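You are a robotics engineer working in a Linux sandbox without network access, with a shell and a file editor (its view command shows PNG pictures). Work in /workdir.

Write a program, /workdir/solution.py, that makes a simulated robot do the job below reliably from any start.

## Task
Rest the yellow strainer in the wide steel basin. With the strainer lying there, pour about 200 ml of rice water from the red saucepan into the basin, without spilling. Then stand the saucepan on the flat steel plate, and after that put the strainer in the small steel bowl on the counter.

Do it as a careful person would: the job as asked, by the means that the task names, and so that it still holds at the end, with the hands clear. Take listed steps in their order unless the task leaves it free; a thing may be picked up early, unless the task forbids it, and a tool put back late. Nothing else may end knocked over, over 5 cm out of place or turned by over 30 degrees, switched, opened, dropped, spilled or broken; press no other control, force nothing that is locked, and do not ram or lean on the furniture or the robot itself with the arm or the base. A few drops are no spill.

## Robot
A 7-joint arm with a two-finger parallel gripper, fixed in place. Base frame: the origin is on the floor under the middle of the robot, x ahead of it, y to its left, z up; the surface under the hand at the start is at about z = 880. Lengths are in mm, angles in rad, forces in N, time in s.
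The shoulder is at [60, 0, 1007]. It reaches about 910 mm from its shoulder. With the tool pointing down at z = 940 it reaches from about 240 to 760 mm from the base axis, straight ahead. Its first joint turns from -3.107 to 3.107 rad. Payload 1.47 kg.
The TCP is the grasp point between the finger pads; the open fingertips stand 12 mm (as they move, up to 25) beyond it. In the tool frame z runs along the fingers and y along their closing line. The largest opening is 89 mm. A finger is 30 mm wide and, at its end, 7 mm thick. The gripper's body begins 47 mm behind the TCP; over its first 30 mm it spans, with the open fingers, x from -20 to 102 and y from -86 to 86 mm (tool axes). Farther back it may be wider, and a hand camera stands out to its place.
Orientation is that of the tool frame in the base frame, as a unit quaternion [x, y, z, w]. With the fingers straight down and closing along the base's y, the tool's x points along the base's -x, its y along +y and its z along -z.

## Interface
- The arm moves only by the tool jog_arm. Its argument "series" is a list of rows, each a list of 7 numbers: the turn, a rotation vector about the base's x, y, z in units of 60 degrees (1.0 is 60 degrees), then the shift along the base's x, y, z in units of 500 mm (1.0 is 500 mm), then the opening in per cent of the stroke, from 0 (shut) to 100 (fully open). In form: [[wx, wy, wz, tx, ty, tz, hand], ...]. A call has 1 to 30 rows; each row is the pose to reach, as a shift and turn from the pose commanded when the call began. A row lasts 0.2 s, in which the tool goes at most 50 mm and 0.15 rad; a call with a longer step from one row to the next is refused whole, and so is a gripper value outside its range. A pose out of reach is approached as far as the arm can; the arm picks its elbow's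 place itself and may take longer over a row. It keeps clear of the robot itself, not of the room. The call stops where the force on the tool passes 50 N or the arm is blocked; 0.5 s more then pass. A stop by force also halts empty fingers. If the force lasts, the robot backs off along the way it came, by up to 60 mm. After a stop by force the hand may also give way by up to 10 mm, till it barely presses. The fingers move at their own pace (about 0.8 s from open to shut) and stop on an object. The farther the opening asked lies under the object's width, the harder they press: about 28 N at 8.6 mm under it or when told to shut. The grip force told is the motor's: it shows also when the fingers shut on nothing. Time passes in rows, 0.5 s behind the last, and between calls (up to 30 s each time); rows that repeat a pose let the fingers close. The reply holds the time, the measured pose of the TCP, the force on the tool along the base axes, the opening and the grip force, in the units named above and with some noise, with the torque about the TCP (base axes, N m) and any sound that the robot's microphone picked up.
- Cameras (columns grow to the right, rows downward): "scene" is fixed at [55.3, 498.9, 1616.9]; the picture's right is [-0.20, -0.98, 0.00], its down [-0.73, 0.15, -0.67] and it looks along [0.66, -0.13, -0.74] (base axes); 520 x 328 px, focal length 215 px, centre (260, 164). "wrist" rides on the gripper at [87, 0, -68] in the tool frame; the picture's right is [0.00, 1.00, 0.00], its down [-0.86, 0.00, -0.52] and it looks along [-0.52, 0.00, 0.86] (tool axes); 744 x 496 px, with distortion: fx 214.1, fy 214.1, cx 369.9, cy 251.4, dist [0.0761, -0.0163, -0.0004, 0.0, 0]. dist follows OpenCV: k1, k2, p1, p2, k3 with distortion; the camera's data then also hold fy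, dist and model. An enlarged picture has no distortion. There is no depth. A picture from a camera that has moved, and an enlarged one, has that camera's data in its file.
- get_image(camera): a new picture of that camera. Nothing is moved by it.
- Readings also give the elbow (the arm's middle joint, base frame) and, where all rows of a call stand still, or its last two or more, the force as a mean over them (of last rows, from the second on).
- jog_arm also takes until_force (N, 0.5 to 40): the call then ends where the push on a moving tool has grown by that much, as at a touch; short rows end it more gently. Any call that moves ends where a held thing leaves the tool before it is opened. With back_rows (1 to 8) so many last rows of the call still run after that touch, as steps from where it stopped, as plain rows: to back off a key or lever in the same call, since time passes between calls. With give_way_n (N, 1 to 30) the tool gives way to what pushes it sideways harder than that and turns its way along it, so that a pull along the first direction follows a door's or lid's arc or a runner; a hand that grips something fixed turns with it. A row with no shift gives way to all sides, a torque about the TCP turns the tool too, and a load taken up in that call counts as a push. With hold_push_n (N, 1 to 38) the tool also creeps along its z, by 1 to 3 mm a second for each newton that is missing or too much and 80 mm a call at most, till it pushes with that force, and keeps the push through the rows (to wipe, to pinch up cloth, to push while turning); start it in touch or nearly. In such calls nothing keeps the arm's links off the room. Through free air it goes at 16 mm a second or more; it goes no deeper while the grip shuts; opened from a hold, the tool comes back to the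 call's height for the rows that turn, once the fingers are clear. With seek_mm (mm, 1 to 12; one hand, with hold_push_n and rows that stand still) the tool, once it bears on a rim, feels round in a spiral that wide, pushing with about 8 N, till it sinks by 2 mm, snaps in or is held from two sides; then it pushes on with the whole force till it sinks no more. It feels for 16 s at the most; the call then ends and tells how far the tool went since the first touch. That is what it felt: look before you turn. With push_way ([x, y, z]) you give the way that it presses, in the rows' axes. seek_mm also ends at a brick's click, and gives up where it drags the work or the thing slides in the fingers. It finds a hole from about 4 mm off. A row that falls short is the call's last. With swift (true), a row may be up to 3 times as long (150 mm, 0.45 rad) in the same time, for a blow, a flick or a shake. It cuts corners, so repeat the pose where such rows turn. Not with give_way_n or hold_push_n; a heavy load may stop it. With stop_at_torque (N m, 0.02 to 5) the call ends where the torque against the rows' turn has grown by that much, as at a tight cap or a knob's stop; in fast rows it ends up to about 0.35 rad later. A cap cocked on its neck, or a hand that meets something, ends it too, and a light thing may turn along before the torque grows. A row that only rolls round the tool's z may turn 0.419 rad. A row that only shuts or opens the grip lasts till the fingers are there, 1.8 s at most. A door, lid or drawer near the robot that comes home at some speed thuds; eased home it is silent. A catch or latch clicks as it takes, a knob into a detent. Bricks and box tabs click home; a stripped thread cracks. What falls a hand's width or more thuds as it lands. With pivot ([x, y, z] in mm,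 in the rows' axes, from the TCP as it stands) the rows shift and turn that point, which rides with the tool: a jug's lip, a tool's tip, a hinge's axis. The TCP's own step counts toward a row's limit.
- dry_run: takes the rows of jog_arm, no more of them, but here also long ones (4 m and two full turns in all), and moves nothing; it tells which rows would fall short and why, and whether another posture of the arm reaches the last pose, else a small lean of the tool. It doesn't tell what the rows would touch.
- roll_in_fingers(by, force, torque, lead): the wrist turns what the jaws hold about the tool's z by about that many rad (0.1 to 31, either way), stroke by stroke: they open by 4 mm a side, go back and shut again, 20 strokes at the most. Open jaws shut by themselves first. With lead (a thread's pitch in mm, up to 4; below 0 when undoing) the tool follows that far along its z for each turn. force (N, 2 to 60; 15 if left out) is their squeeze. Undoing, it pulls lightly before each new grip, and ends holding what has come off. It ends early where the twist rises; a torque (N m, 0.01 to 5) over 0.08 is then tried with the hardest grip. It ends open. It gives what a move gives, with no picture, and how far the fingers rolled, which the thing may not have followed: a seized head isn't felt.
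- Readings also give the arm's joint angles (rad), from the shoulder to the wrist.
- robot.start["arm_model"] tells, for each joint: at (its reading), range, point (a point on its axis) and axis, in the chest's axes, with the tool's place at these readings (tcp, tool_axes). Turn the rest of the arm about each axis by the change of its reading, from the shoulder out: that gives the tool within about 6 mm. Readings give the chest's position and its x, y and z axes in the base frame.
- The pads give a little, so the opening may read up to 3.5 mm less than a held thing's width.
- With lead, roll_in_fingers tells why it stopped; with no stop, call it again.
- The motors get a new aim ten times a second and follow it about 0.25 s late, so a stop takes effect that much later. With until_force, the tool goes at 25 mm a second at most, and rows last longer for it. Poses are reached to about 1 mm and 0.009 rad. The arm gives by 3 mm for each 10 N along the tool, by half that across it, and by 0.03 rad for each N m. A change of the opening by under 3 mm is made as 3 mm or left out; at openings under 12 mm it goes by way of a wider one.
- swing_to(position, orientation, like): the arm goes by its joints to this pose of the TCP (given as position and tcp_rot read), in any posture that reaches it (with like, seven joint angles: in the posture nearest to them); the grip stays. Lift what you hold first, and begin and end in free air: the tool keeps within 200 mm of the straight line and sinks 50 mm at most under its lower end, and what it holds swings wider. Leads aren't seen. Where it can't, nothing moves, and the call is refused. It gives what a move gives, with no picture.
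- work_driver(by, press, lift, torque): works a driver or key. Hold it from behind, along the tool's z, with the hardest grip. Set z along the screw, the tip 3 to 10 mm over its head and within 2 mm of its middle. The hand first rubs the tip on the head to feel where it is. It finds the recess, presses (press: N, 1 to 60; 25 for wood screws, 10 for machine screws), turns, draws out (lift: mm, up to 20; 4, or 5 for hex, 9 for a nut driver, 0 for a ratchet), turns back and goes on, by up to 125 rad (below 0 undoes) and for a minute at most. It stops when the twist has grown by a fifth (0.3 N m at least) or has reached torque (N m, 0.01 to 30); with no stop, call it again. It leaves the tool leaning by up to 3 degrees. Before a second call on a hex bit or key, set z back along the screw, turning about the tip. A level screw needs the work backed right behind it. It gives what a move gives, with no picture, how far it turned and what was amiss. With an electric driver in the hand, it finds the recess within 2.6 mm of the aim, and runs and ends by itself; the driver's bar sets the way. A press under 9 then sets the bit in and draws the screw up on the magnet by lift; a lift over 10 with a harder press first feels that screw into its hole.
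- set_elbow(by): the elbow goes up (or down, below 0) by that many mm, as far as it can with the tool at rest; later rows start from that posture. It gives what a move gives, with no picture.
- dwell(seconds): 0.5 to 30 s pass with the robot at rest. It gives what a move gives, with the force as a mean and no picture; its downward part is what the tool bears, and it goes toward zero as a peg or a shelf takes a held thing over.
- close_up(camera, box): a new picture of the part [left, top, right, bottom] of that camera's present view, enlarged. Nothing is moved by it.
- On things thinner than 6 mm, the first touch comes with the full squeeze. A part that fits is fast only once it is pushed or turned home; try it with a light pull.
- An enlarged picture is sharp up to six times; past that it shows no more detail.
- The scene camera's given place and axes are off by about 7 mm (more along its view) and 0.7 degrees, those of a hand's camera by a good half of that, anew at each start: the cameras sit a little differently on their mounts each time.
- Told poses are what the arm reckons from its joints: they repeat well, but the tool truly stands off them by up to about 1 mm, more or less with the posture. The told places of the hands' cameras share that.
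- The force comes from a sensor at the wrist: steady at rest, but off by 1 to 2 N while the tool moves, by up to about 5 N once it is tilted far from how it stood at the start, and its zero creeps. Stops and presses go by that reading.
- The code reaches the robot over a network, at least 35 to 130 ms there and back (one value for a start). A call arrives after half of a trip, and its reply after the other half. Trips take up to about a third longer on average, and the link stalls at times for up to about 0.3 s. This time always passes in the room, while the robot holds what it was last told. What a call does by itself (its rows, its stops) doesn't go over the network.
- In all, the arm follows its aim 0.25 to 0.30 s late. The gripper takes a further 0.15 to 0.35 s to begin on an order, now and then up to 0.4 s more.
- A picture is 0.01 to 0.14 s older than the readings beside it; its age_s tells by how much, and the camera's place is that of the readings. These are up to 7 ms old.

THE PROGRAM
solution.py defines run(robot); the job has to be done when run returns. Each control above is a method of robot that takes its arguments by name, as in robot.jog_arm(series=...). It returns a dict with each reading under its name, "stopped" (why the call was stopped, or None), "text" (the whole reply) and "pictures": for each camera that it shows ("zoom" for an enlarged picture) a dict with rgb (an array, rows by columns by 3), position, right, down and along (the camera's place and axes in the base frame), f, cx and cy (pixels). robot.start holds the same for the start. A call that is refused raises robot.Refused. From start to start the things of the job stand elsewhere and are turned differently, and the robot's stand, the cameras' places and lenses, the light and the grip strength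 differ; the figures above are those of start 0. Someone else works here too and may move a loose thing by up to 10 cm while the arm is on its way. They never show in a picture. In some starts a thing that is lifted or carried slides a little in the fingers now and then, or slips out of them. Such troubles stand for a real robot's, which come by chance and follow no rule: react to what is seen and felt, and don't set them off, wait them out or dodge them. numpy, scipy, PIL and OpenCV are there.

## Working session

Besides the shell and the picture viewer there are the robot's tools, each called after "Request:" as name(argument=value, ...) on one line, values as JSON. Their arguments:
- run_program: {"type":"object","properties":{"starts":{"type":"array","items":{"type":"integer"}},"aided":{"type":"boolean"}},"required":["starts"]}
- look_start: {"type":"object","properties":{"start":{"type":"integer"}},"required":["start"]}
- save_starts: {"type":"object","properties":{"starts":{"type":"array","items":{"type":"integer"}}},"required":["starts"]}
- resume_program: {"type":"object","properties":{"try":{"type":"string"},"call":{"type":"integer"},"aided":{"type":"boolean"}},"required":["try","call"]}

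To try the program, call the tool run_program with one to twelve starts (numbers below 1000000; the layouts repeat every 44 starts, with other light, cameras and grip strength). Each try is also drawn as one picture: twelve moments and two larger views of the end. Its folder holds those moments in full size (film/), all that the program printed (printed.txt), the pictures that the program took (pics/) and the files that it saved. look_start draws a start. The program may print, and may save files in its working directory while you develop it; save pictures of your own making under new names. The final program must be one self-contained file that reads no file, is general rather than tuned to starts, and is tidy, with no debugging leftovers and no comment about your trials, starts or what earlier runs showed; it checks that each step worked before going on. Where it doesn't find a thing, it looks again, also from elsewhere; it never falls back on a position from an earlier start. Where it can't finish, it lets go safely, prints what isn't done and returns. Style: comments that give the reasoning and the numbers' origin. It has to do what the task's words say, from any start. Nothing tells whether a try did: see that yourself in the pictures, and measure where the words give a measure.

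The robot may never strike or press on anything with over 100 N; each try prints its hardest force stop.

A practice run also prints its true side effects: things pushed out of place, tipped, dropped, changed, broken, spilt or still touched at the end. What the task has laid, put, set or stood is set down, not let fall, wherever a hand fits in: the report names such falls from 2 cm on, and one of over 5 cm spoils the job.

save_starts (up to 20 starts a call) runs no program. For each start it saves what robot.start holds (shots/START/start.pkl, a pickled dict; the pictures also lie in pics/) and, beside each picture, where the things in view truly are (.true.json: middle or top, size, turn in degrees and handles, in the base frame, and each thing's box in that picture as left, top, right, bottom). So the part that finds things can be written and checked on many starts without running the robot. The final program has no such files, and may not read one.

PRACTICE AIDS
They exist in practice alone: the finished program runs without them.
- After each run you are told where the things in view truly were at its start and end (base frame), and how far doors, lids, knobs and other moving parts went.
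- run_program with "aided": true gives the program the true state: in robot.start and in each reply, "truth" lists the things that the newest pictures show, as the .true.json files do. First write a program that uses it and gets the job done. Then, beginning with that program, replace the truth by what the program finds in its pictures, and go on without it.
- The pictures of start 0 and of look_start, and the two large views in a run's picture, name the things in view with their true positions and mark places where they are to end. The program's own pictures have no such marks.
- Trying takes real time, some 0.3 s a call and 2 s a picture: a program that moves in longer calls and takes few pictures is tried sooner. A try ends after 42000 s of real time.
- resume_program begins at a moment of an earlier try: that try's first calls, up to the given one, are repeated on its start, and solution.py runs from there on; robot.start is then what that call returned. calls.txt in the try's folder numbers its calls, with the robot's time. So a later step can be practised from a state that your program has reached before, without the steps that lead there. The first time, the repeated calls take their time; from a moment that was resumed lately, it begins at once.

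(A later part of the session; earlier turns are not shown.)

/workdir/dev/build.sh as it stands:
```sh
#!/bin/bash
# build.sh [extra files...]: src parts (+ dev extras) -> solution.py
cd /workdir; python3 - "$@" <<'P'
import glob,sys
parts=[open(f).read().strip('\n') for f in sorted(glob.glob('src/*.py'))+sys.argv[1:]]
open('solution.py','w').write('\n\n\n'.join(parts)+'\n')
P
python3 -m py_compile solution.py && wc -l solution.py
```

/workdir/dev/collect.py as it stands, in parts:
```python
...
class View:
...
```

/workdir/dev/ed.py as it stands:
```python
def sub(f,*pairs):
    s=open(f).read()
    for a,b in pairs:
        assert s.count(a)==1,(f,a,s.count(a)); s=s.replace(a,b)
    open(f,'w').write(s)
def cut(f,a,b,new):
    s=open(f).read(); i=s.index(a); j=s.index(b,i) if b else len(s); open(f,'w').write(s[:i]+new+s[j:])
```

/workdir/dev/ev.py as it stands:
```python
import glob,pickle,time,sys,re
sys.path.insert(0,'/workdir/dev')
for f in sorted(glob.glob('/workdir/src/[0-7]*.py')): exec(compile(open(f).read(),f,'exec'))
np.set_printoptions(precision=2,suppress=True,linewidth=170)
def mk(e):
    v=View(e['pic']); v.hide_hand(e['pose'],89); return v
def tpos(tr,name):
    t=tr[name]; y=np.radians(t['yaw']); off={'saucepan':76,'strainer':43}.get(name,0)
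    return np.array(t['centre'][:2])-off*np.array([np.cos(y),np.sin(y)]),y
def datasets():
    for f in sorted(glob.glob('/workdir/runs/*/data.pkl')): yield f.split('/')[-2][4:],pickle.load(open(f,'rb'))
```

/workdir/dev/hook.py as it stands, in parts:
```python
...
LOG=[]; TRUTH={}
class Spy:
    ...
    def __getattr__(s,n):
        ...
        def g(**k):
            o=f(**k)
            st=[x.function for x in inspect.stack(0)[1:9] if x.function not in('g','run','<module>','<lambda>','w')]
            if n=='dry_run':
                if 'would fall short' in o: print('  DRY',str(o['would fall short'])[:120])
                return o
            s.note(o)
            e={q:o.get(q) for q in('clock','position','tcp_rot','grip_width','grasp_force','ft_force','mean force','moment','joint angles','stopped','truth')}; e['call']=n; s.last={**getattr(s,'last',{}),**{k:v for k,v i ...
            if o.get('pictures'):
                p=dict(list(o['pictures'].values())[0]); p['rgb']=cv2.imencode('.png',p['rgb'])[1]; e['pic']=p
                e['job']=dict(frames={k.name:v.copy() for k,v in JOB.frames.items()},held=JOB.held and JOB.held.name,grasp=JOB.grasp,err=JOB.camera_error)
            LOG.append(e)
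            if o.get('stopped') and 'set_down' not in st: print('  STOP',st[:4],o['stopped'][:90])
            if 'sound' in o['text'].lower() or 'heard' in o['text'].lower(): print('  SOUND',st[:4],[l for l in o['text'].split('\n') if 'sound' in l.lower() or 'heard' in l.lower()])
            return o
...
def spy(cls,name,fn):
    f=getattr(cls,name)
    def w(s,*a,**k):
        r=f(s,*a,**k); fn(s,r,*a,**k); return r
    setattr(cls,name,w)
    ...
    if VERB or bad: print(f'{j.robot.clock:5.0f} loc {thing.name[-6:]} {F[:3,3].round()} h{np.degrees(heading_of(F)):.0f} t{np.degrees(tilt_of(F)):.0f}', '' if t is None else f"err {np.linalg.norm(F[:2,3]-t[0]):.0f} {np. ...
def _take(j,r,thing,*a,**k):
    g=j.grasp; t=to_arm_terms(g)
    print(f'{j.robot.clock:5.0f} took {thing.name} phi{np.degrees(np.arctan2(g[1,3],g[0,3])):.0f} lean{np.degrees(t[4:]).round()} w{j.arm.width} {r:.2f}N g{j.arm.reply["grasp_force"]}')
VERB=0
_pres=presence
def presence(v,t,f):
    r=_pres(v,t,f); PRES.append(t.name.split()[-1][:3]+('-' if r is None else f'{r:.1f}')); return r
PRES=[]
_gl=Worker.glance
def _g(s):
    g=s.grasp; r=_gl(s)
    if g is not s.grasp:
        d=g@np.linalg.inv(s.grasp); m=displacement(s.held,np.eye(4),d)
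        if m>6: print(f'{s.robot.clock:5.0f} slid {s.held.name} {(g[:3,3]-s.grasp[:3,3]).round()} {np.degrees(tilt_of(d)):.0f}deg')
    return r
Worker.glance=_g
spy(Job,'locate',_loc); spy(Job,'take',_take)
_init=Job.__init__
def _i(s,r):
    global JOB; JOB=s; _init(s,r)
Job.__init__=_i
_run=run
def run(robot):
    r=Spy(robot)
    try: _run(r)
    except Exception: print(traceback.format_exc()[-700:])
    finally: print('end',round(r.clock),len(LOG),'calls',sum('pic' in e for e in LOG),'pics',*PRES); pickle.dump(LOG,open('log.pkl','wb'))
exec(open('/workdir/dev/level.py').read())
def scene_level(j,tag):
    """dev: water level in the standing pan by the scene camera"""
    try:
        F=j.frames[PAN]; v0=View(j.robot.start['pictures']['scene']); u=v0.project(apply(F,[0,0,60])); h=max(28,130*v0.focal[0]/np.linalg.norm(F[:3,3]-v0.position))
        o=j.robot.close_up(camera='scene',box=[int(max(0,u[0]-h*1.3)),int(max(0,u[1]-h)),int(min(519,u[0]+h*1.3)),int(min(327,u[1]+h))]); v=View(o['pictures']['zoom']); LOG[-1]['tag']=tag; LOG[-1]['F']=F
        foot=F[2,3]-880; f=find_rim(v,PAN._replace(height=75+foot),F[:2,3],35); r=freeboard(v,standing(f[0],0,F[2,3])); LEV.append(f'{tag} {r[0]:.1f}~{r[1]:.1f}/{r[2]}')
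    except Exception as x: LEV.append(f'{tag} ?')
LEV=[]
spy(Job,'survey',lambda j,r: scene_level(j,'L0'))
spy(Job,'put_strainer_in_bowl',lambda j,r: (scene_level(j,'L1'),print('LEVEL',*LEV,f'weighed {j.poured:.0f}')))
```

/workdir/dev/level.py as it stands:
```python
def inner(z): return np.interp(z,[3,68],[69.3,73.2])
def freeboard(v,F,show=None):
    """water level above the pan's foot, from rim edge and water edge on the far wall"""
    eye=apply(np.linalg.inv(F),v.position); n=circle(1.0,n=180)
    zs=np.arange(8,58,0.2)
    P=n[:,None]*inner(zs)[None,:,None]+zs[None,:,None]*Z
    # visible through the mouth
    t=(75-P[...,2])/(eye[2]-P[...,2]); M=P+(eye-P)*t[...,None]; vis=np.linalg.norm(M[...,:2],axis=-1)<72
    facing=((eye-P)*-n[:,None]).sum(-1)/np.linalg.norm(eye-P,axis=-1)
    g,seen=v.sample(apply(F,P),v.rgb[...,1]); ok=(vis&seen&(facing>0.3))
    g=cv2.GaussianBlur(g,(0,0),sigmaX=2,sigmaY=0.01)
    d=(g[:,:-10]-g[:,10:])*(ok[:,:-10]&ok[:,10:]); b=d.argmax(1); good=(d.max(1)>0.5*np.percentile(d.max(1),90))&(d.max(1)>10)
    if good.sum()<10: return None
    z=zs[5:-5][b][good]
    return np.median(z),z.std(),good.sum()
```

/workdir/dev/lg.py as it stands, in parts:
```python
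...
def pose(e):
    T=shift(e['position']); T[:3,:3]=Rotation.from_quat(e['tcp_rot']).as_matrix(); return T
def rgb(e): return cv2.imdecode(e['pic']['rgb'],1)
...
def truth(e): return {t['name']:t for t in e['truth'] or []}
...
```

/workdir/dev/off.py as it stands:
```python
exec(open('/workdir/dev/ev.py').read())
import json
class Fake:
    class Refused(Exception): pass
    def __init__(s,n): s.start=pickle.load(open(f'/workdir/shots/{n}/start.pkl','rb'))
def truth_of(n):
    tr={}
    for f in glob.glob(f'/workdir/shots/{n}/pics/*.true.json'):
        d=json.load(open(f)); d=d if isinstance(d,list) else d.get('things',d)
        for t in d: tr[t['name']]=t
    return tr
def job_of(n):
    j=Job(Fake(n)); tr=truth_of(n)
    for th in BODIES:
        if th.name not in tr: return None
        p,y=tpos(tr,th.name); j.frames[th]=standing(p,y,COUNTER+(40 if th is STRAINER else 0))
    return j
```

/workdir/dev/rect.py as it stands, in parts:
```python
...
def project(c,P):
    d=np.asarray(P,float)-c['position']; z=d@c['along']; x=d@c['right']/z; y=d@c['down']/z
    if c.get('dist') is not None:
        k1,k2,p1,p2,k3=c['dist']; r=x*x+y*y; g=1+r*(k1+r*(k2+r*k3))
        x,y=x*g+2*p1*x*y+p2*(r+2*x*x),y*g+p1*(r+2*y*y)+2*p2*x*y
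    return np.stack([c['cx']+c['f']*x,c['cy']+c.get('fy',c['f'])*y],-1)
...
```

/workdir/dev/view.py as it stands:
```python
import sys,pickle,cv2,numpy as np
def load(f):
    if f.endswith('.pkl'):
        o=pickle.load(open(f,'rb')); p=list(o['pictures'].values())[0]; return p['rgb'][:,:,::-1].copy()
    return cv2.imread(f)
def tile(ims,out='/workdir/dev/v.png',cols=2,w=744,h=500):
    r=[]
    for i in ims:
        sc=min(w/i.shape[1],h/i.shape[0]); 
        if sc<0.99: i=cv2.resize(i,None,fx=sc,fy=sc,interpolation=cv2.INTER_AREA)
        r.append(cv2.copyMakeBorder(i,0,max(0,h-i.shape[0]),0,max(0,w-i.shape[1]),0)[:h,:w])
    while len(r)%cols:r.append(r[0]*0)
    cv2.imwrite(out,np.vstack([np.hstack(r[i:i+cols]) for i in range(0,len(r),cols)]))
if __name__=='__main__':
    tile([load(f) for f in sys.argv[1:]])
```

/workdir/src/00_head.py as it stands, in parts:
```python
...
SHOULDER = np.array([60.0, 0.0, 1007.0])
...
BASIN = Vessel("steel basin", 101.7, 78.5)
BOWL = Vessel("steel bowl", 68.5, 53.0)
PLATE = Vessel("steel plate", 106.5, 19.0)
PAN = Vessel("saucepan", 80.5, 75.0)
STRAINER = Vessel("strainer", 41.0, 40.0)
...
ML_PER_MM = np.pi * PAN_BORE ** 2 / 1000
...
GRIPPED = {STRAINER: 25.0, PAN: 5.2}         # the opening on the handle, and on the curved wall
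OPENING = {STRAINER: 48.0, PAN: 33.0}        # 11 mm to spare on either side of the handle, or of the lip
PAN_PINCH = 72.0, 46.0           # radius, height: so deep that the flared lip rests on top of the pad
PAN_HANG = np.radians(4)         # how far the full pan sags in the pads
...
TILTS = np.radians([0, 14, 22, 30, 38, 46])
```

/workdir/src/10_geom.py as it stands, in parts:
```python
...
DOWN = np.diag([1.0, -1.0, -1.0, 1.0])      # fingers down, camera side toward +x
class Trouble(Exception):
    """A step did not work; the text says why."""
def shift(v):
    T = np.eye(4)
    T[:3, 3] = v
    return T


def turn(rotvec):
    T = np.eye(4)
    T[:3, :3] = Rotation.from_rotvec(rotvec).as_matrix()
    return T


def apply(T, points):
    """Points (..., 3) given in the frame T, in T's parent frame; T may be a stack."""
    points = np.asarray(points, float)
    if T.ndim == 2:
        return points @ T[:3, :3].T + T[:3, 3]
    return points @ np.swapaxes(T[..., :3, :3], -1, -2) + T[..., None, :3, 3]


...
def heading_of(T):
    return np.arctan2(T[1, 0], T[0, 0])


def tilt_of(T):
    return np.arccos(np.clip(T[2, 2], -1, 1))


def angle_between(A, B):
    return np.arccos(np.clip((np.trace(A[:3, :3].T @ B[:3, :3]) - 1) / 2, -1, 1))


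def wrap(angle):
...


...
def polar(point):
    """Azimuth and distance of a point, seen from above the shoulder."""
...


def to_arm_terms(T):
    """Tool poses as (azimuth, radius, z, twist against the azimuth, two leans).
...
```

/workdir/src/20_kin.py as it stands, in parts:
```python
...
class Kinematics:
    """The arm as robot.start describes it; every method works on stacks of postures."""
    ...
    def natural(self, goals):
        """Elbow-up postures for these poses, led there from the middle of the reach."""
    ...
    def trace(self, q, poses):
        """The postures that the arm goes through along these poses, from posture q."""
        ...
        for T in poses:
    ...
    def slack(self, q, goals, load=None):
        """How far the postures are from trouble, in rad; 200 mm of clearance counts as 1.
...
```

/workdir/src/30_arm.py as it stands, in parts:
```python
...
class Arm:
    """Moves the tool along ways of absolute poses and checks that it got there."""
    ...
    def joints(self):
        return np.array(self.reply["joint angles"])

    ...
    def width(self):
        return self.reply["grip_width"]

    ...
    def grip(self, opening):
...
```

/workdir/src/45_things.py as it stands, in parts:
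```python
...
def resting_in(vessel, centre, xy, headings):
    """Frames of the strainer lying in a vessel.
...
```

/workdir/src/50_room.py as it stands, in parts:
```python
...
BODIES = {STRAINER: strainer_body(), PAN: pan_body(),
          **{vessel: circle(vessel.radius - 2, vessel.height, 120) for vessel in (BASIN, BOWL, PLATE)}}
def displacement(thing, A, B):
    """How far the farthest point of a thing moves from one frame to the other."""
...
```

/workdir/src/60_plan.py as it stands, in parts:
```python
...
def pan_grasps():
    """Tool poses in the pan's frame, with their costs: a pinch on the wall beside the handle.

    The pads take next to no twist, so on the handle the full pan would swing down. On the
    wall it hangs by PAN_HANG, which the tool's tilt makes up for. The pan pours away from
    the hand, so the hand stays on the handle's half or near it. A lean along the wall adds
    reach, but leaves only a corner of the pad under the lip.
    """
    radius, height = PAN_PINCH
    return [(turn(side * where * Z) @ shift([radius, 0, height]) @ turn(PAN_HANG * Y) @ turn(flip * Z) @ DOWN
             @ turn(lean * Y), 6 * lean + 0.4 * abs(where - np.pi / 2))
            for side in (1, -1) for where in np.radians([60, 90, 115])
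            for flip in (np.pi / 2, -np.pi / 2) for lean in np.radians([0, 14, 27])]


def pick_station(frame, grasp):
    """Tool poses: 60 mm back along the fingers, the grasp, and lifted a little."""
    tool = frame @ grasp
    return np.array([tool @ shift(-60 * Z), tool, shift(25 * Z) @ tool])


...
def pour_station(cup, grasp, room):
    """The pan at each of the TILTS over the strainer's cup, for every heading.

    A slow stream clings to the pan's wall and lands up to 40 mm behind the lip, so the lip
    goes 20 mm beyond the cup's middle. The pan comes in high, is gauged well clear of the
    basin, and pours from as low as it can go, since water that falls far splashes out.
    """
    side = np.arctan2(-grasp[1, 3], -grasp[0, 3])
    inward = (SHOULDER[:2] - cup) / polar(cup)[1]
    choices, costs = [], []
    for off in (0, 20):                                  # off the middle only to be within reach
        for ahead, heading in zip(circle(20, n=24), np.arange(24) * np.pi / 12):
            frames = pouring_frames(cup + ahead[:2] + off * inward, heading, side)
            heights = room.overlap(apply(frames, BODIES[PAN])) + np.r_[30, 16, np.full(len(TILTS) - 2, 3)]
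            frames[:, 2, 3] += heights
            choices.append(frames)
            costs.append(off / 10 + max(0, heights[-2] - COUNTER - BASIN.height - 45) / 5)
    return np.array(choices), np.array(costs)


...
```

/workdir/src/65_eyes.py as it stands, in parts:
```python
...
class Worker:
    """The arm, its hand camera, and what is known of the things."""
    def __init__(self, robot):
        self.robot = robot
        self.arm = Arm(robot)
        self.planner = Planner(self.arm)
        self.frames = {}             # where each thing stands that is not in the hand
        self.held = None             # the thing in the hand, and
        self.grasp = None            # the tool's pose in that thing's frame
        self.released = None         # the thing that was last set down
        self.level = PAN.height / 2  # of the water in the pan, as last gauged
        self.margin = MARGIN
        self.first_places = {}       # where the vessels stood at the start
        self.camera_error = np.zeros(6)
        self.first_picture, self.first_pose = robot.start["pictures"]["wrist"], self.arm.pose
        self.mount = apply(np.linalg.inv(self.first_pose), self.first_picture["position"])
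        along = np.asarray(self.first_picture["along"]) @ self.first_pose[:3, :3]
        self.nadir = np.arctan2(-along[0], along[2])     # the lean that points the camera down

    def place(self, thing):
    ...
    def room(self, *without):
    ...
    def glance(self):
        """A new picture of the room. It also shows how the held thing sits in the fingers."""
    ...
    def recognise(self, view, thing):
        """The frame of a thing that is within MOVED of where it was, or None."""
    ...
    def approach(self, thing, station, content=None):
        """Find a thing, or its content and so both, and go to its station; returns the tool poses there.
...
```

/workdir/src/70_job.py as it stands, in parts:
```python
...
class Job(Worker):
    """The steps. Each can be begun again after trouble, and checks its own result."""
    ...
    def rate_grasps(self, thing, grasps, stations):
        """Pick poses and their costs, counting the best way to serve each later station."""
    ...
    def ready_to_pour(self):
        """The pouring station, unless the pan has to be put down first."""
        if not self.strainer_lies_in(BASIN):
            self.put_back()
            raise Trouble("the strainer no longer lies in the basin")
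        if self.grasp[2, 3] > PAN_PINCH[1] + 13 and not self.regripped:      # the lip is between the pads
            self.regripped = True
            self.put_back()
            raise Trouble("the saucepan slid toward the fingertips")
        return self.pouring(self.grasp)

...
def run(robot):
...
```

```bash
cd /workdir && cat > dev/a9.py <<'E'
exec(open('/workdir/dev/off.py').read())
j=job_of(5)
for t,F in j.frames.items(): print(t.name,F[:3,3].round(),round(np.degrees(heading_of(F))),np.round(polar(F[:3,3]),2))
print([(k,v['centre'],v['size']) for k,v in truth_of(5).items() if np.linalg.norm(np.array(v['centre'][:2])-j.place(BASIN))<330])
c=j.place(BASIN); inw=(SHOULDER[:2]-c)/polar(c)[1]; k=j.arm.kinematics
for lean in (14,27,35):
  for off in (0,20,40,55):
    best=[]
    for flip in(1,-1):
        g=turn(np.pi/2*Z)@shift([72,0,46])@turn(PAN_HANG*Y)@turn(flip*np.pi/2*Z)@DOWN@turn(np.radians(lean)*Y)
        fr=pour_station(c+off*inw,g,j.room(PAN))[0][:24]; goals=(fr@g).reshape(-1,4,4); s=k.slack(k.natural(goals),goals).reshape(24,-1).min(1)
        best.append([(round(np.degrees(wrap(i*np.pi/12-polar(c)[0]))),round(float(s[i]),2)) for i in range(24) if s[i]>0.03])
    print(lean,off,best)
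print(sorted(round(polar(job_of(n).place(BASIN))[1]) for n in range(32)))
print(sorted(round(polar(job_of(n).place(PLATE))[1]) for n in range(32)))
print(sorted(round(polar(job_of(n).place(PAN))[1]) for n in range(32)))
print(sorted(round(polar(job_of(n).place(BOWL))[1]) for n in range(32)))
E
python3 dev/a9.py
```

```text
strainer [ 338. -363.  920.] 146 [ -0.92 457.05]
saucepan [520. 120. 880.] 180 [  0.26 475.39]
steel basin [ 744. -499.  880.] 105 [ -0.63 846.67]
steel bowl [577. -64. 880.] -170 [ -0.12 520.95]
steel plate [443. 353. 880.] -158 [  0.74 520.86]
[('steel basin', [744.0, -499.0, 921.0], [199.0, 199.0, 79.0])]
14 0 [[], []]
14 20 [[], []]
14 40 [[], []]
14 55 [[], []]
27 0 [[], []]
27 20 [[], []]
27 40 [[], []]
27 55 [[], []]
35 0 [[], []]
35 20 [[], []]
35 40 [[(81, 0.31)], [(-84, 0.35)]]
35 55 [[(66, 0.18), (81, 0.49)], [(-84, 0.52), (-69, 0.28)]]
[299, 309, 313, 316, 320, 334, 335, 355, 356, 361, 368, 373, 381, 396, 408, 409, 418, 419, 420, 440, 448, 461, 467, 467, 476, 490, 498, 519, 529, 564, 628, 847]
[451, 483, 494, 512, 521, 527, 528, 530, 551, 561, 571, 590, 603, 612, 615, 622, 640, 642, 684, 699, 700, 706, 729, 732, 733, 739, 744, 749, 780, 787, 846, 853]
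[364, 384, 402, 432, 441, 451, 475, 478, 483, 490, 496, 526, 531, 532, 533, 539, 540, 544, 564, 599, 615, 618, 629, 631, 635, 641, 648, 698, 703, 703, 707, 714]
[521, 529, 533, 574, 613, 644, 648, 659, 663, 682, 683, 687, 689, 690, 690, 694, 698, 700, 703, 717, 729, 735, 744, 749, 775, 777, 779, 783, 791, 797, 800, 809]
```

```bash
cd /workdir && python3 - <<'E'
exec(open('dev/ed.py').read())
f='src/60_plan.py'
cut(f,'    radius, height = PAN_PINCH','def pick_station','''    def grasp(where, flip, lean):
        # The gripper's body, 47 mm behind the TCP and 20 mm aside, has to stay above the lip.
        height = max(PAN_PINCH[1], PAN.height + 3 - 47 * np.cos(lean) + 20 * np.sin(lean))
        return (turn(where * Z) @ shift([PAN_PINCH[0], 0, height]) @ turn(PAN_HANG * Y)
                @ turn(flip * Z) @ DOWN @ turn(lean * Y))

    return [(grasp(side * where, flip, lean), 6 * lean + 0.4 * abs(where - np.pi / 2))
            for side in (1, -1) for where in np.radians([60, 90, 115])
            for flip in (np.pi / 2, -np.pi / 2) for lean in np.radians([0, 14, 27, 35])]


''')
sub(f,("for off in (0, 20):                                  #","for off in (0, 20, 45):                              #"),("np.r_[30, 16, np.full(len(TILTS) - 2, 3)]","np.r_[30, 16, np.full(len(TILTS) - 2, 6)]"))
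E
cat > dev/mock.py <<'E'
exec(open('/workdir/dev/off.py').read())
import traceback
class Sim(Fake):
    def __init__(s,n):
        super().__init__(n); s.k=Kinematics(s.start); s.q=np.array(s.start['joint angles']); s.T=Arm(s).pose; s.w=89; s.t=0; s.tp=None
        s.true=dict(job_of(n).frames); s.held=None; s.level=35.7; s.calls=0
    def reply(s,stop=None): s.calls+=1; return {'position':s.T[:3,3].tolist(),'tcp_rot':Rotation.from_matrix(s.T[:3,:3]).as_quat().tolist(),'joint angles':s.q.tolist(),'grip_width':s.w,'stopped':stop}
    def jog_arm(s,series,until_force=None):
        assert 1<=len(series)<=30; B=s.T; P=[]
        for r in series:
            T=turn(np.array(r[:3])*np.pi/3)@B; T[:3,3]=B[:3,3]+500*np.array(r[3:6]); P.append(T)
        for a,b in zip([B]+P,P):
            if np.linalg.norm(a[:3,3]-b[:3,3])>50 or angle_between(a,b)>0.15: raise s.Refused('long step')
        for T in P:
            s.T=T; s.q=s.k.trace(s.q,[T])[0]; s.t+=0.2
            if s.held is PAN: s.level=min(s.level,30+BIAS-1.15*(np.degrees(tilt_of(T@np.linalg.inv(s.g)))-34.5))
        s.t+=0.6; o=series[-1][6]*.89
        if o==0 and not s.held:
            s.held=min((PAN,STRAINER),key=lambda t:np.linalg.norm(apply(s.true[t],BODIES[t])-s.T[:3,3],axis=1).min()); s.g=np.linalg.inv(s.true[s.held])@s.T; s.w=GRIPPED[s.held]
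            if s.held is PAN and not s.tp: s.tp=s.t
        elif o>0:
            s.w=o
            if s.held:
                F=s.T@np.linalg.inv(s.g); F[2,3]+=11 if s.held is PAN else 22
                if s.held is STRAINER and tilt_of(F)>.1: F=resting_in(BASIN,s.true[BASIN][:2,3],F[:2,3]+OFF*F[:2,0],np.array(heading_of(F)))[0]
                s.true[s.held]=F; s.held=None
        return s.reply()
    def dwell(s,seconds): s.t+=seconds+.6; return s.reply()
    def dry_run(s,series): return {}
    def swing_to(s,position,orientation,like): s.q=np.array(like); s.T=shift(position); s.T[:3,:3]=Rotation.from_quat(orientation).as_matrix(); return s.reply()
    def get_image(s,camera): return s.start
find_vessels=lambda v:{t:F[:2,3] for t,F in R.true.items() if t is not STRAINER}
find_strainer_anywhere=lambda v,p:R.true[STRAINER]
mounting_error=lambda v,p:np.zeros(6)
Worker.recognise=lambda s,v,t:R.true[t]
find_strainer_in_hand=lambda *a:None
find_pan_in_hand=lambda v,F,g,l,sl:[F,R.level]
is_at=lambda *a:True
_ti=Trouble.__init__
def ti(s,*a): print('   TROUBLE',*a,[f.name for f in traceback.extract_stack()[3:-1]]); _ti(s,*a)
Trouble.__init__=ti
for n in (range(32) if len(sys.argv)<2 else map(int,sys.argv[1].split(','))):
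    BIAS=[0,2.5][n%2]; OFF=[12,5,-12][n%3]
    R=Sim(n); t0=time.time(); run(R); print(n,f'robot {R.t:.0f}s wet {R.t-(R.tp or 0):.0f}s calls {R.calls} poured {(35.7-R.level)*ML_PER_MM:.0f} cpu {time.time()-t0:.0f}',flush=True)
E
(python3 dev/mock.py $(seq -s, 0 15) > /tmp/m1.txt 2>&1 &  python3 dev/mock.py $(seq -s, 16 31) > /tmp/m2.txt 2>&1; wait); cat /tmp/m1.txt /tmp/m2.txt | cut -c1-220
```

```text
0 robot 202s wet 129s calls 85 poured 200 cpu 10
1 robot 232s wet 150s calls 92 poured 182 cpu 10
2 robot 220s wet 150s calls 91 poured 200 cpu 12
3 robot 213s wet 139s calls 87 poured 182 cpu 12
4 robot 222s wet 140s calls 98 poured 200 cpu 11
5 robot 219s wet 147s calls 94 poured 182 cpu 11
6 robot 202s wet 123s calls 87 poured 200 cpu 10
7 robot 229s wet 147s calls 93 poured 182 cpu 7
8 robot 235s wet 149s calls 97 poured 200 cpu 10
9 robot 217s wet 138s calls 87 poured 182 cpu 10
10 robot 217s wet 142s calls 91 poured 200 cpu 13
11 robot 223s wet 143s calls 91 poured 182 cpu 7
12 robot 223s wet 146s calls 99 poured 200 cpu 13
13 robot 230s wet 151s calls 92 poured 182 cpu 9
14 robot 204s wet 135s calls 87 poured 200 cpu 11
15 robot 233s wet 155s calls 96 poured 182 cpu 7
16 robot 193s wet 125s calls 84 poured 200 cpu 13
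17 robot 224s wet 147s calls 91 poured 182 cpu 12
18 robot 198s wet 125s calls 84 poured 200 cpu 9
19 robot 230s wet 153s calls 93 poured 182 cpu 12
20 robot 218s wet 140s calls 87 poured 200 cpu 12
21 robot 219s wet 146s calls 89 poured 182 cpu 11
22 robot 213s wet 130s calls 93 poured 200 cpu 9
23 robot 232s wet 143s calls 96 poured 182 cpu 7
24 robot 227s wet 144s calls 90 poured 200 cpu 9
25 robot 222s wet 146s calls 97 poured 182 cpu 9
26 robot 196s wet 126s calls 85 poured 200 cpu 11
27 robot 222s wet 141s calls 97 poured 182 cpu 9
28 robot 189s wet 120s calls 83 poured 200 cpu 12
29 robot 230s wet 141s calls 92 poured 182 cpu 8
30 robot 200s wet 119s calls 87 poured 200 cpu 11
31 robot 236s wet 156s calls 93 poured 182 cpu 8
```

```bash
cd /workdir && cat > dev/replay.py <<'E'
exec(open('/workdir/dev/off.py').read()); exec(open('/workdir/dev/lg.py').read().split("from view import tile")[1].split("if __name__")[0])
from view import tile
N={t.name:t for t in BODIES}
def job_at(e,n=0):
    j=Job(Fake(n)); j.frames={N[k]:v.copy() for k,v in e['job']['frames'].items()}; j.held=N.get(e['job']['held']); j.grasp=e['job']['grasp']; j.camera_error=e['job']['err']
    j.arm.reply=e; j.arm.pose=pose(e); j.robot.get_image=lambda camera:{'pictures':{camera:{**e['pic'],'rgb':rgb(e)}}}; j.level=e['job'].get('level',36)
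    return j
E
cat > dev/a10.py <<'E'
exec(open('/workdir/dev/replay.py').read())
for d in pickle.load(open('dev/pan.pkl','rb')):
    e=d['e']
    if d['G'] is None or 'locate' not in e['stack'] or not any('pour' in s for s in e['stack']): continue
    j=job_at(e); j.grasp=d['G']; v=j.glance(); F=j.recognise(v,STRAINER); t=truth(e)
    print(d['run'],d['i'],None if F is None else (F[:2,3]-tpos(t,'strainer')[0]).round(),(j.place(BASIN)-tpos(t,'steel basin')[0]).round(),round(j.grasp[2,3]-d['G'][2,3]))
E
python3 dev/a10.py
```

```text
018_start0 55 [3. 2.] [ 1. -0.] 0
018_start2 55 [-3. -1.] [-0. -1.] 1
018_start3 64 [2. 2.] [0. 0.] 0
019_start1 55 [ 3. -0.] [0. 0.] -1
019_start4 61 [2. 0.] [1. 2.] -2
019_start7 61 [2. 2.] [ 0. -0.] 2
022_start0 56 [4. 1.] [ 1. -1.] 2
022_start1 55 [ 3. -1.] [-0.  0.] 15
022_start1 70 [ 1. -2.] [0. 0.] 14
022_start6 58 [ 2. -1.] [0. 1.] 0
022_start7 61 [-1. -3.] [-1. -1.] 1
```

```bash
cd /workdir && sed -i 's/PAN_PINCH\[1\] + 13 and not self.regripped:      #/PAN_PINCH[1] + 10 and not self.regripped:      #/' src/70_job.py && python3 - <<'E'
exec(open('dev/ed.py').read())
f='dev/hook.py'
sub(f,("err=JOB.camera_error)","err=JOB.camera_error,level=JOB.level); e['camera']=k.get('camera')"))
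cut(f,'def _take',None,'''def _take(j,r,thing,*a,**k):
    g=j.grasp; t=to_arm_terms(g)
    NOTE.append(f'{j.robot.clock:.0f}:{thing.name[:3]} phi{np.degrees(np.arctan2(g[1,3],g[0,3])):.0f} r{np.hypot(*g[:2,3]):.0f} tw{np.degrees(heading_of(g)):.0f} lean{np.degrees(t[5]):.0f} w{j.arm.width}')
VERB=0; NOTE=[]
_gl=Worker.glance
def _g(s):
    g=s.grasp; r=_gl(s)
    if g is not s.grasp:
        d=g@np.linalg.inv(s.grasp); m=displacement(s.held,np.eye(4),d)
        if m>10: NOTE.append(f'{s.robot.clock:.0f}:slid {m:.0f}mm {np.degrees(tilt_of(d)):.0f}deg')
    return r
Worker.glance=_g
spy(Job,'locate',_loc); spy(Job,'take',_take)
spy(Job,'still_there',lambda j,r,t: r or NOTE.append(f'{j.robot.clock:.0f}:gone {t.name[-5:]}'))
spy(Job,'moved_from_afar',lambda j,r,t: NOTE.append(f'afar{r:.0f}'))
def _ga(j,r):
    LOG[-1]['tag']='check'; NOTE.append(f"L{j.level:.1f}={r:.0f}ml {-j.arm.reply['mean force'][2]:.2f}N")
spy(Job,'gauge',_ga)
def _tilt(j,r,frames,a,b,rate,**k):
    if rate!=2: return
    NOTE.append(f'tip{np.degrees(b):.1f}'); u=View(j.robot.start['pictures']['scene']).project(np.r_[j.place(BASIN),960])
    try: j.robot.close_up(camera='scene',box=[max(0,int(u[0]-48)),max(0,int(u[1]-30)),min(519,int(u[0]+48)),min(327,int(u[1]+30))]); LOG[-1]['tag']='stream'
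    except j.robot.Refused: pass
spy(Job,'tilt',_tilt)
def _ti(s,*a): NOTE.append(f'{JOB.robot.clock:.0f}:TROUBLE {a[0][:70]}'); Exception.__init__(s,*a)
Trouble.__init__=_ti
_init=Job.__init__
def _i(s,r):
    global JOB; JOB=s; _init(s,r)
Job.__init__=_i
_run=run
def run(robot):
    r=Spy(robot)
    try: _run(r)
    except Exception: print(traceback.format_exc()[-700:])
    finally: print(*NOTE,f'end {r.clock:.0f}',sep=' | '); pickle.dump(LOG,open('log.pkl','wb'))
''')
E
cat > dev/exp_dry.py <<'E'
def _hover(self):
    self.arm.grip(OPENING[PAN]); self.approach(PAN, lambda: self.rate_grasps(PAN, pan_grasps(), [self.pouring, self.on_plate]))
Job.pour=_hover; Job.stand_pan_on_plate=lambda s: None
E
dev/build.sh dev/hook.py dev/exp_dry.py
```

```text
1704 solution.py
```

Request:
run_program(starts=[5,8,12,22,27,31], aided=true)

```text
start 5: the program ran to its end; ended at 140 s after 92 calls; force stops 0; side effects: none; picture: runs/023_start5/film.png
truly, at the start (base frame, mm): strainer middle [302.0, -339.0, 900.0], turned 146.0 degrees; steel basin middle [744.0, -499.0, 921.0], turned 105.0 degrees; saucepan middle [444.0, 120.0, 922.0], turned 180.0 degrees; steel plate middle [443.0, 353.0, 890.0], turned -158.0 degrees; steel bowl middle [577.0, -64.0, 906.0], turned -170.0 degrees
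truly, at the end (base frame, mm): strainer middle [554.0, -88.0, 917.0], turned -135.0 degrees; steel basin middle [744.0, -498.0, 921.0], turned 105.0 degrees; saucepan middle [444.0, 120.0, 922.0], turned 180.0 degrees; steel plate middle [443.0, 353.0, 890.0], turned -158.0 degrees; steel bowl middle [577.0, -64.0, 906.0], turned -170.0 degrees; steel tumbler middle [785.0, -285.0, 928.0], turned -90.0 degrees; top drawer unit drawer middle [452.0, -175.0, 755.0], slid to 0.0 (shut 0.0, open 475.0)
truly, parts that move: top drawer unit drawer slides from 0 (shut) to 475 (open) mm: 0 at the start, 0 to 0 on the way, 0 at the end; second drawer unit drawer slides from 0 (shut) to 475 (open) mm: 0 at the start, 0 to 0 on the way, 0 at the end; ceramic hot plate heat dial turns from 210 (shut) to 0 (open) degrees: 210 at the start, 210 to 210 on the way, 210 at the end; dial turns from 0 (shut) to 355 (open) degrees: 1 at the start, 1 to 1 on the way, 1 at the end; kitchen scale tare button slides from 0 (shut) to 2 (open) mm: -0 at the start, -0 to -0 on the way, -0 at the end
44:str phi-0 r146 tw180 lean-35 w25.6 | 108:str phi-0 r135 tw-180 lean-35 w25.2 | end 140

start 8: the program ran to its end; ended at 158 s after 96 calls; force stops 0; side effects: none; picture: runs/023_start8/film.png
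truly, at the start (base frame, mm): strainer middle [726.0, -173.0, 900.0], turned -60.0 degrees; steel basin middle [526.0, 26.0, 919.0], turned -111.0 degrees; saucepan middle [299.0, 399.0, 922.0], turned -135.0 degrees; steel plate middle [216.0, 733.0, 890.0], turned 134.0 degrees; steel bowl middle [538.0, 551.0, 906.0], turned -105.0 degrees
truly, at the end (base frame, mm): strainer middle [548.0, 519.0, 917.0], turned -75.0 degrees; steel basin middle [526.0, 26.0, 919.0], turned -111.0 degrees; saucepan middle [299.0, 399.0, 922.0], turned -135.0 degrees; steel plate middle [216.0, 733.0, 890.0], turned 134.0 degrees; steel bowl middle [538.0, 551.0, 906.0], turned -105.0 degrees
truly, parts that move: ceramic hot plate heat dial turns from 210 (shut) to 0 (open) degrees: 210 at the start, 210 to 210 on the way, 210 at the end
48:str phi0 r127 tw-0 lean-20 w25.2 | afar7 | 120:str phi0 r133 tw180 lean-20 w25.2 | end 158

start 12: the program ran to its end; ended at 149 s after 93 calls; force stops 0; side effects: none; picture: runs/023_start12/film.png
truly, at the start (base frame, mm): strainer middle [553.0, 2.0, 900.0], turned 118.0 degrees; steel basin middle [619.0, 287.0, 919.0], turned 140.0 degrees; saucepan middle [256.0, 295.0, 922.0], turned 148.0 degrees; steel plate middle [162.0, 726.0, 890.0], turned 86.0 degrees; steel bowl middle [599.0, 557.0, 906.0], turned 30.0 degrees
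truly, at the end (base frame, mm): strainer middle [567.0, 557.0, 917.0], turned -180.0 degrees; steel basin middle [619.0, 287.0, 919.0], turned 140.0 degrees; saucepan middle [256.0, 295.0, 922.0], turned 148.0 degrees; steel plate middle [162.0, 726.0, 890.0], turned 86.0 degrees; steel bowl middle [599.0, 557.0, 906.0], turned 30.0 degrees; steel tumbler middle [792.0, 389.0, 928.0], turned -45.0 degrees; funnel middle [824.0, 541.0, 921.0], turned -5.0 degrees
truly, parts that move: spray button slides from 0 (shut) to 6 (open) mm: -0 at the start, -0 to -0 on the way, -0 at the end; dial turns from 0 (shut) to 355 (open) degrees: 0 at the start, 0 to 0 on the way, 0 at the end
43:str phi0 r133 tw180 lean-20 w25.2 | 112:str phi0 r133 tw180 lean-20 w25.2 | end 149

start 22: the program ran to its end; ended at 155 s after 93 calls; force stops 0; side effects: none; picture: runs/023_start22/film.png
truly, at the start (base frame, mm): strainer middle [635.0, 36.0, 900.0], turned 16.0 degrees; steel basin middle [481.0, 266.0, 919.0], turned 119.0 degrees; saucepan middle [299.0, 469.0, 922.0], turned -135.0 degrees; steel plate middle [106.0, 697.0, 890.0], turned -51.0 degrees; steel bowl middle [666.0, 508.0, 906.0], turned -75.0 degrees
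truly, at the end (base frame, mm): strainer middle [634.0, 508.0, 917.0], turned 180.0 degrees; steel basin middle [481.0, 266.0, 919.0], turned 119.0 degrees; saucepan middle [299.0, 469.0, 922.0], turned -135.0 degrees; steel plate middle [106.0, 697.0, 890.0], turned -51.0 degrees; steel bowl middle [666.0, 508.0, 906.0], turned -75.0 degrees; steel tumbler middle [827.0, 425.0, 928.0], turned -45.0 degrees; spray button middle [951.0, 336.0, 1039.0], slid to -0.0 (shut 0.0, open 6.0); funnel middle [859.0, 577.0, 921.0], turned -5.0 degrees; spray head middle [951.0, 336.0, 957.0], turned -45.0 degrees
truly, parts that move: spray button slides from 0 (shut) to 6 (open) mm: -0 at the start, -0 to -0 on the way, -0 at the end; dial turns from 0 (shut) to 355 (open) degrees: 0 at the start, 0 to 0 on the way, 0 at the end; ceramic hot plate heat dial turns from 210 (shut) to 0 (open) degrees: 210 at the start, 210 to 210 on the way, 210 at the end
49:str phi0 r127 tw0 lean-20 w25.2 | afar4 | 118:str phi0 r133 tw180 lean-20 w25.2 | end 155

start 27: the program ran to its end; ended at 166 s after 112 calls; force stops 0; side effects: none; picture: runs/023_start27/film.png
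truly, at the start (base frame, mm): strainer middle [647.0, 64.0, 900.0], turned -75.0 degrees; steel basin middle [477.0, 325.0, 919.0], turned -125.0 degrees; saucepan middle [346.0, 490.0, 922.0], turned -134.0 degrees; steel plate middle [250.0, 832.0, 890.0], turned -157.0 degrees; steel bowl middle [671.0, 511.0, 906.0], turned -123.0 degrees
truly, at the end (base frame, mm): strainer middle [671.0, 481.0, 917.0], turned -90.0 degrees; steel basin middle [477.0, 325.0, 919.0], turned -125.0 degrees; saucepan middle [346.0, 490.0, 922.0], turned -134.0 degrees; steel plate middle [250.0, 832.0, 890.0], turned -157.0 degrees; steel bowl middle [671.0, 511.0, 906.0], turned -123.0 degrees; steel tumbler middle [827.0, 424.0, 928.0], turned -45.0 degrees; spray button middle [951.0, 336.0, 1039.0], slid to -0.0 (shut 0.0, open 6.0); funnel middle [859.0, 576.0, 921.0], turned -5.0 degrees; spray head middle [951.0, 336.0, 957.0], turned -45.0 degrees
truly, parts that move: ceramic hot plate heat dial turns from 210 (shut) to 0 (open) degrees: 210 at the start, 210 to 210 on the way, 210 at the end; kitchen scale tare button slides from 0 (shut) to 2 (open) mm: -0 at the start, -0 to -0 on the way, -0 at the end; dial turns from 0 (shut) to 355 (open) degrees: 0 at the start, 0 to 0 on the way, 0 at the end; spray button slides from 0 (shut) to 6 (open) mm: -0 at the start, -0 to -0 on the way, -0 at the end
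  STOP ['jog', 'follow', 'move', 'take'] stopped in row 7: the held thing left the tool; the commanded pose is now the measured one
51:str phi0 r133 tw180 lean-20 w25.2 | 112:TROUBLE a move ended early (stopped in row 7: the held thing left the tool; th | 131:str phi0 r135 tw180 lean-35 w25.2 | 139:slid 10mm 3deg | end 166

start 31: the program ran to its end; ended at 145 s after 89 calls; force stops 0; side effects: none; picture: runs/023_start31/film.png
truly, at the start (base frame, mm): strainer middle [649.0, -64.0, 900.0], turned 118.0 degrees; steel basin middle [499.0, 277.0, 919.0], turned 58.0 degrees; saucepan middle [442.0, 614.0, 922.0], turned 51.0 degrees; steel plate middle [97.0, 526.0, 890.0], turned -143.0 degrees; steel bowl middle [671.0, 516.0, 906.0], turned -108.0 degrees
truly, at the end (base frame, mm): strainer middle [638.0, 518.0, 917.0], turned 180.0 degrees; steel basin middle [499.0, 277.0, 919.0], turned 58.0 degrees; saucepan middle [442.0, 614.0, 922.0], turned 51.0 degrees; steel plate middle [97.0, 526.0, 890.0], turned -143.0 degrees; steel bowl middle [671.0, 516.0, 906.0], turned -108.0 degrees; steel tumbler middle [827.0, 425.0, 928.0], turned -45.0 degrees; spray button middle [951.0, 336.0, 1039.0], slid to -0.0 (shut 0.0, open 6.0); funnel middle [859.0, 577.0, 921.0], turned -5.0 degrees; spray head middle [951.0, 336.0, 957.0], turned -45.0 degrees; top drawer unit drawer middle [514.0, 267.0, 755.0], slid to 0.0 (shut 0.0, open 475.0)
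truly, parts that move: top drawer unit drawer slides from 0 (shut) to 475 (open) mm: 0 at the start, 0 to 0 on the way, 0 at the end; second drawer unit drawer slides from 0 (shut) to 475 (open) mm: 0 at the start, 0 to 0 on the way, 0 at the end; kitchen scale tare button slides from 0 (shut) to 2 (open) mm: -0 at the start, -0 to -0 on the way, -0 at the end; spray button slides from 0 (shut) to 6 (open) mm: -0 at the start, -0 to -0 on the way, -0 at the end
47:str phi0 r133 tw180 lean-20 w25.2 | 112:str phi0 r133 tw180 lean-20 w25.2 | end 145
```

```bash
cd /workdir; dev/build.sh dev/hook.py
```

```text
1699 solution.py
```

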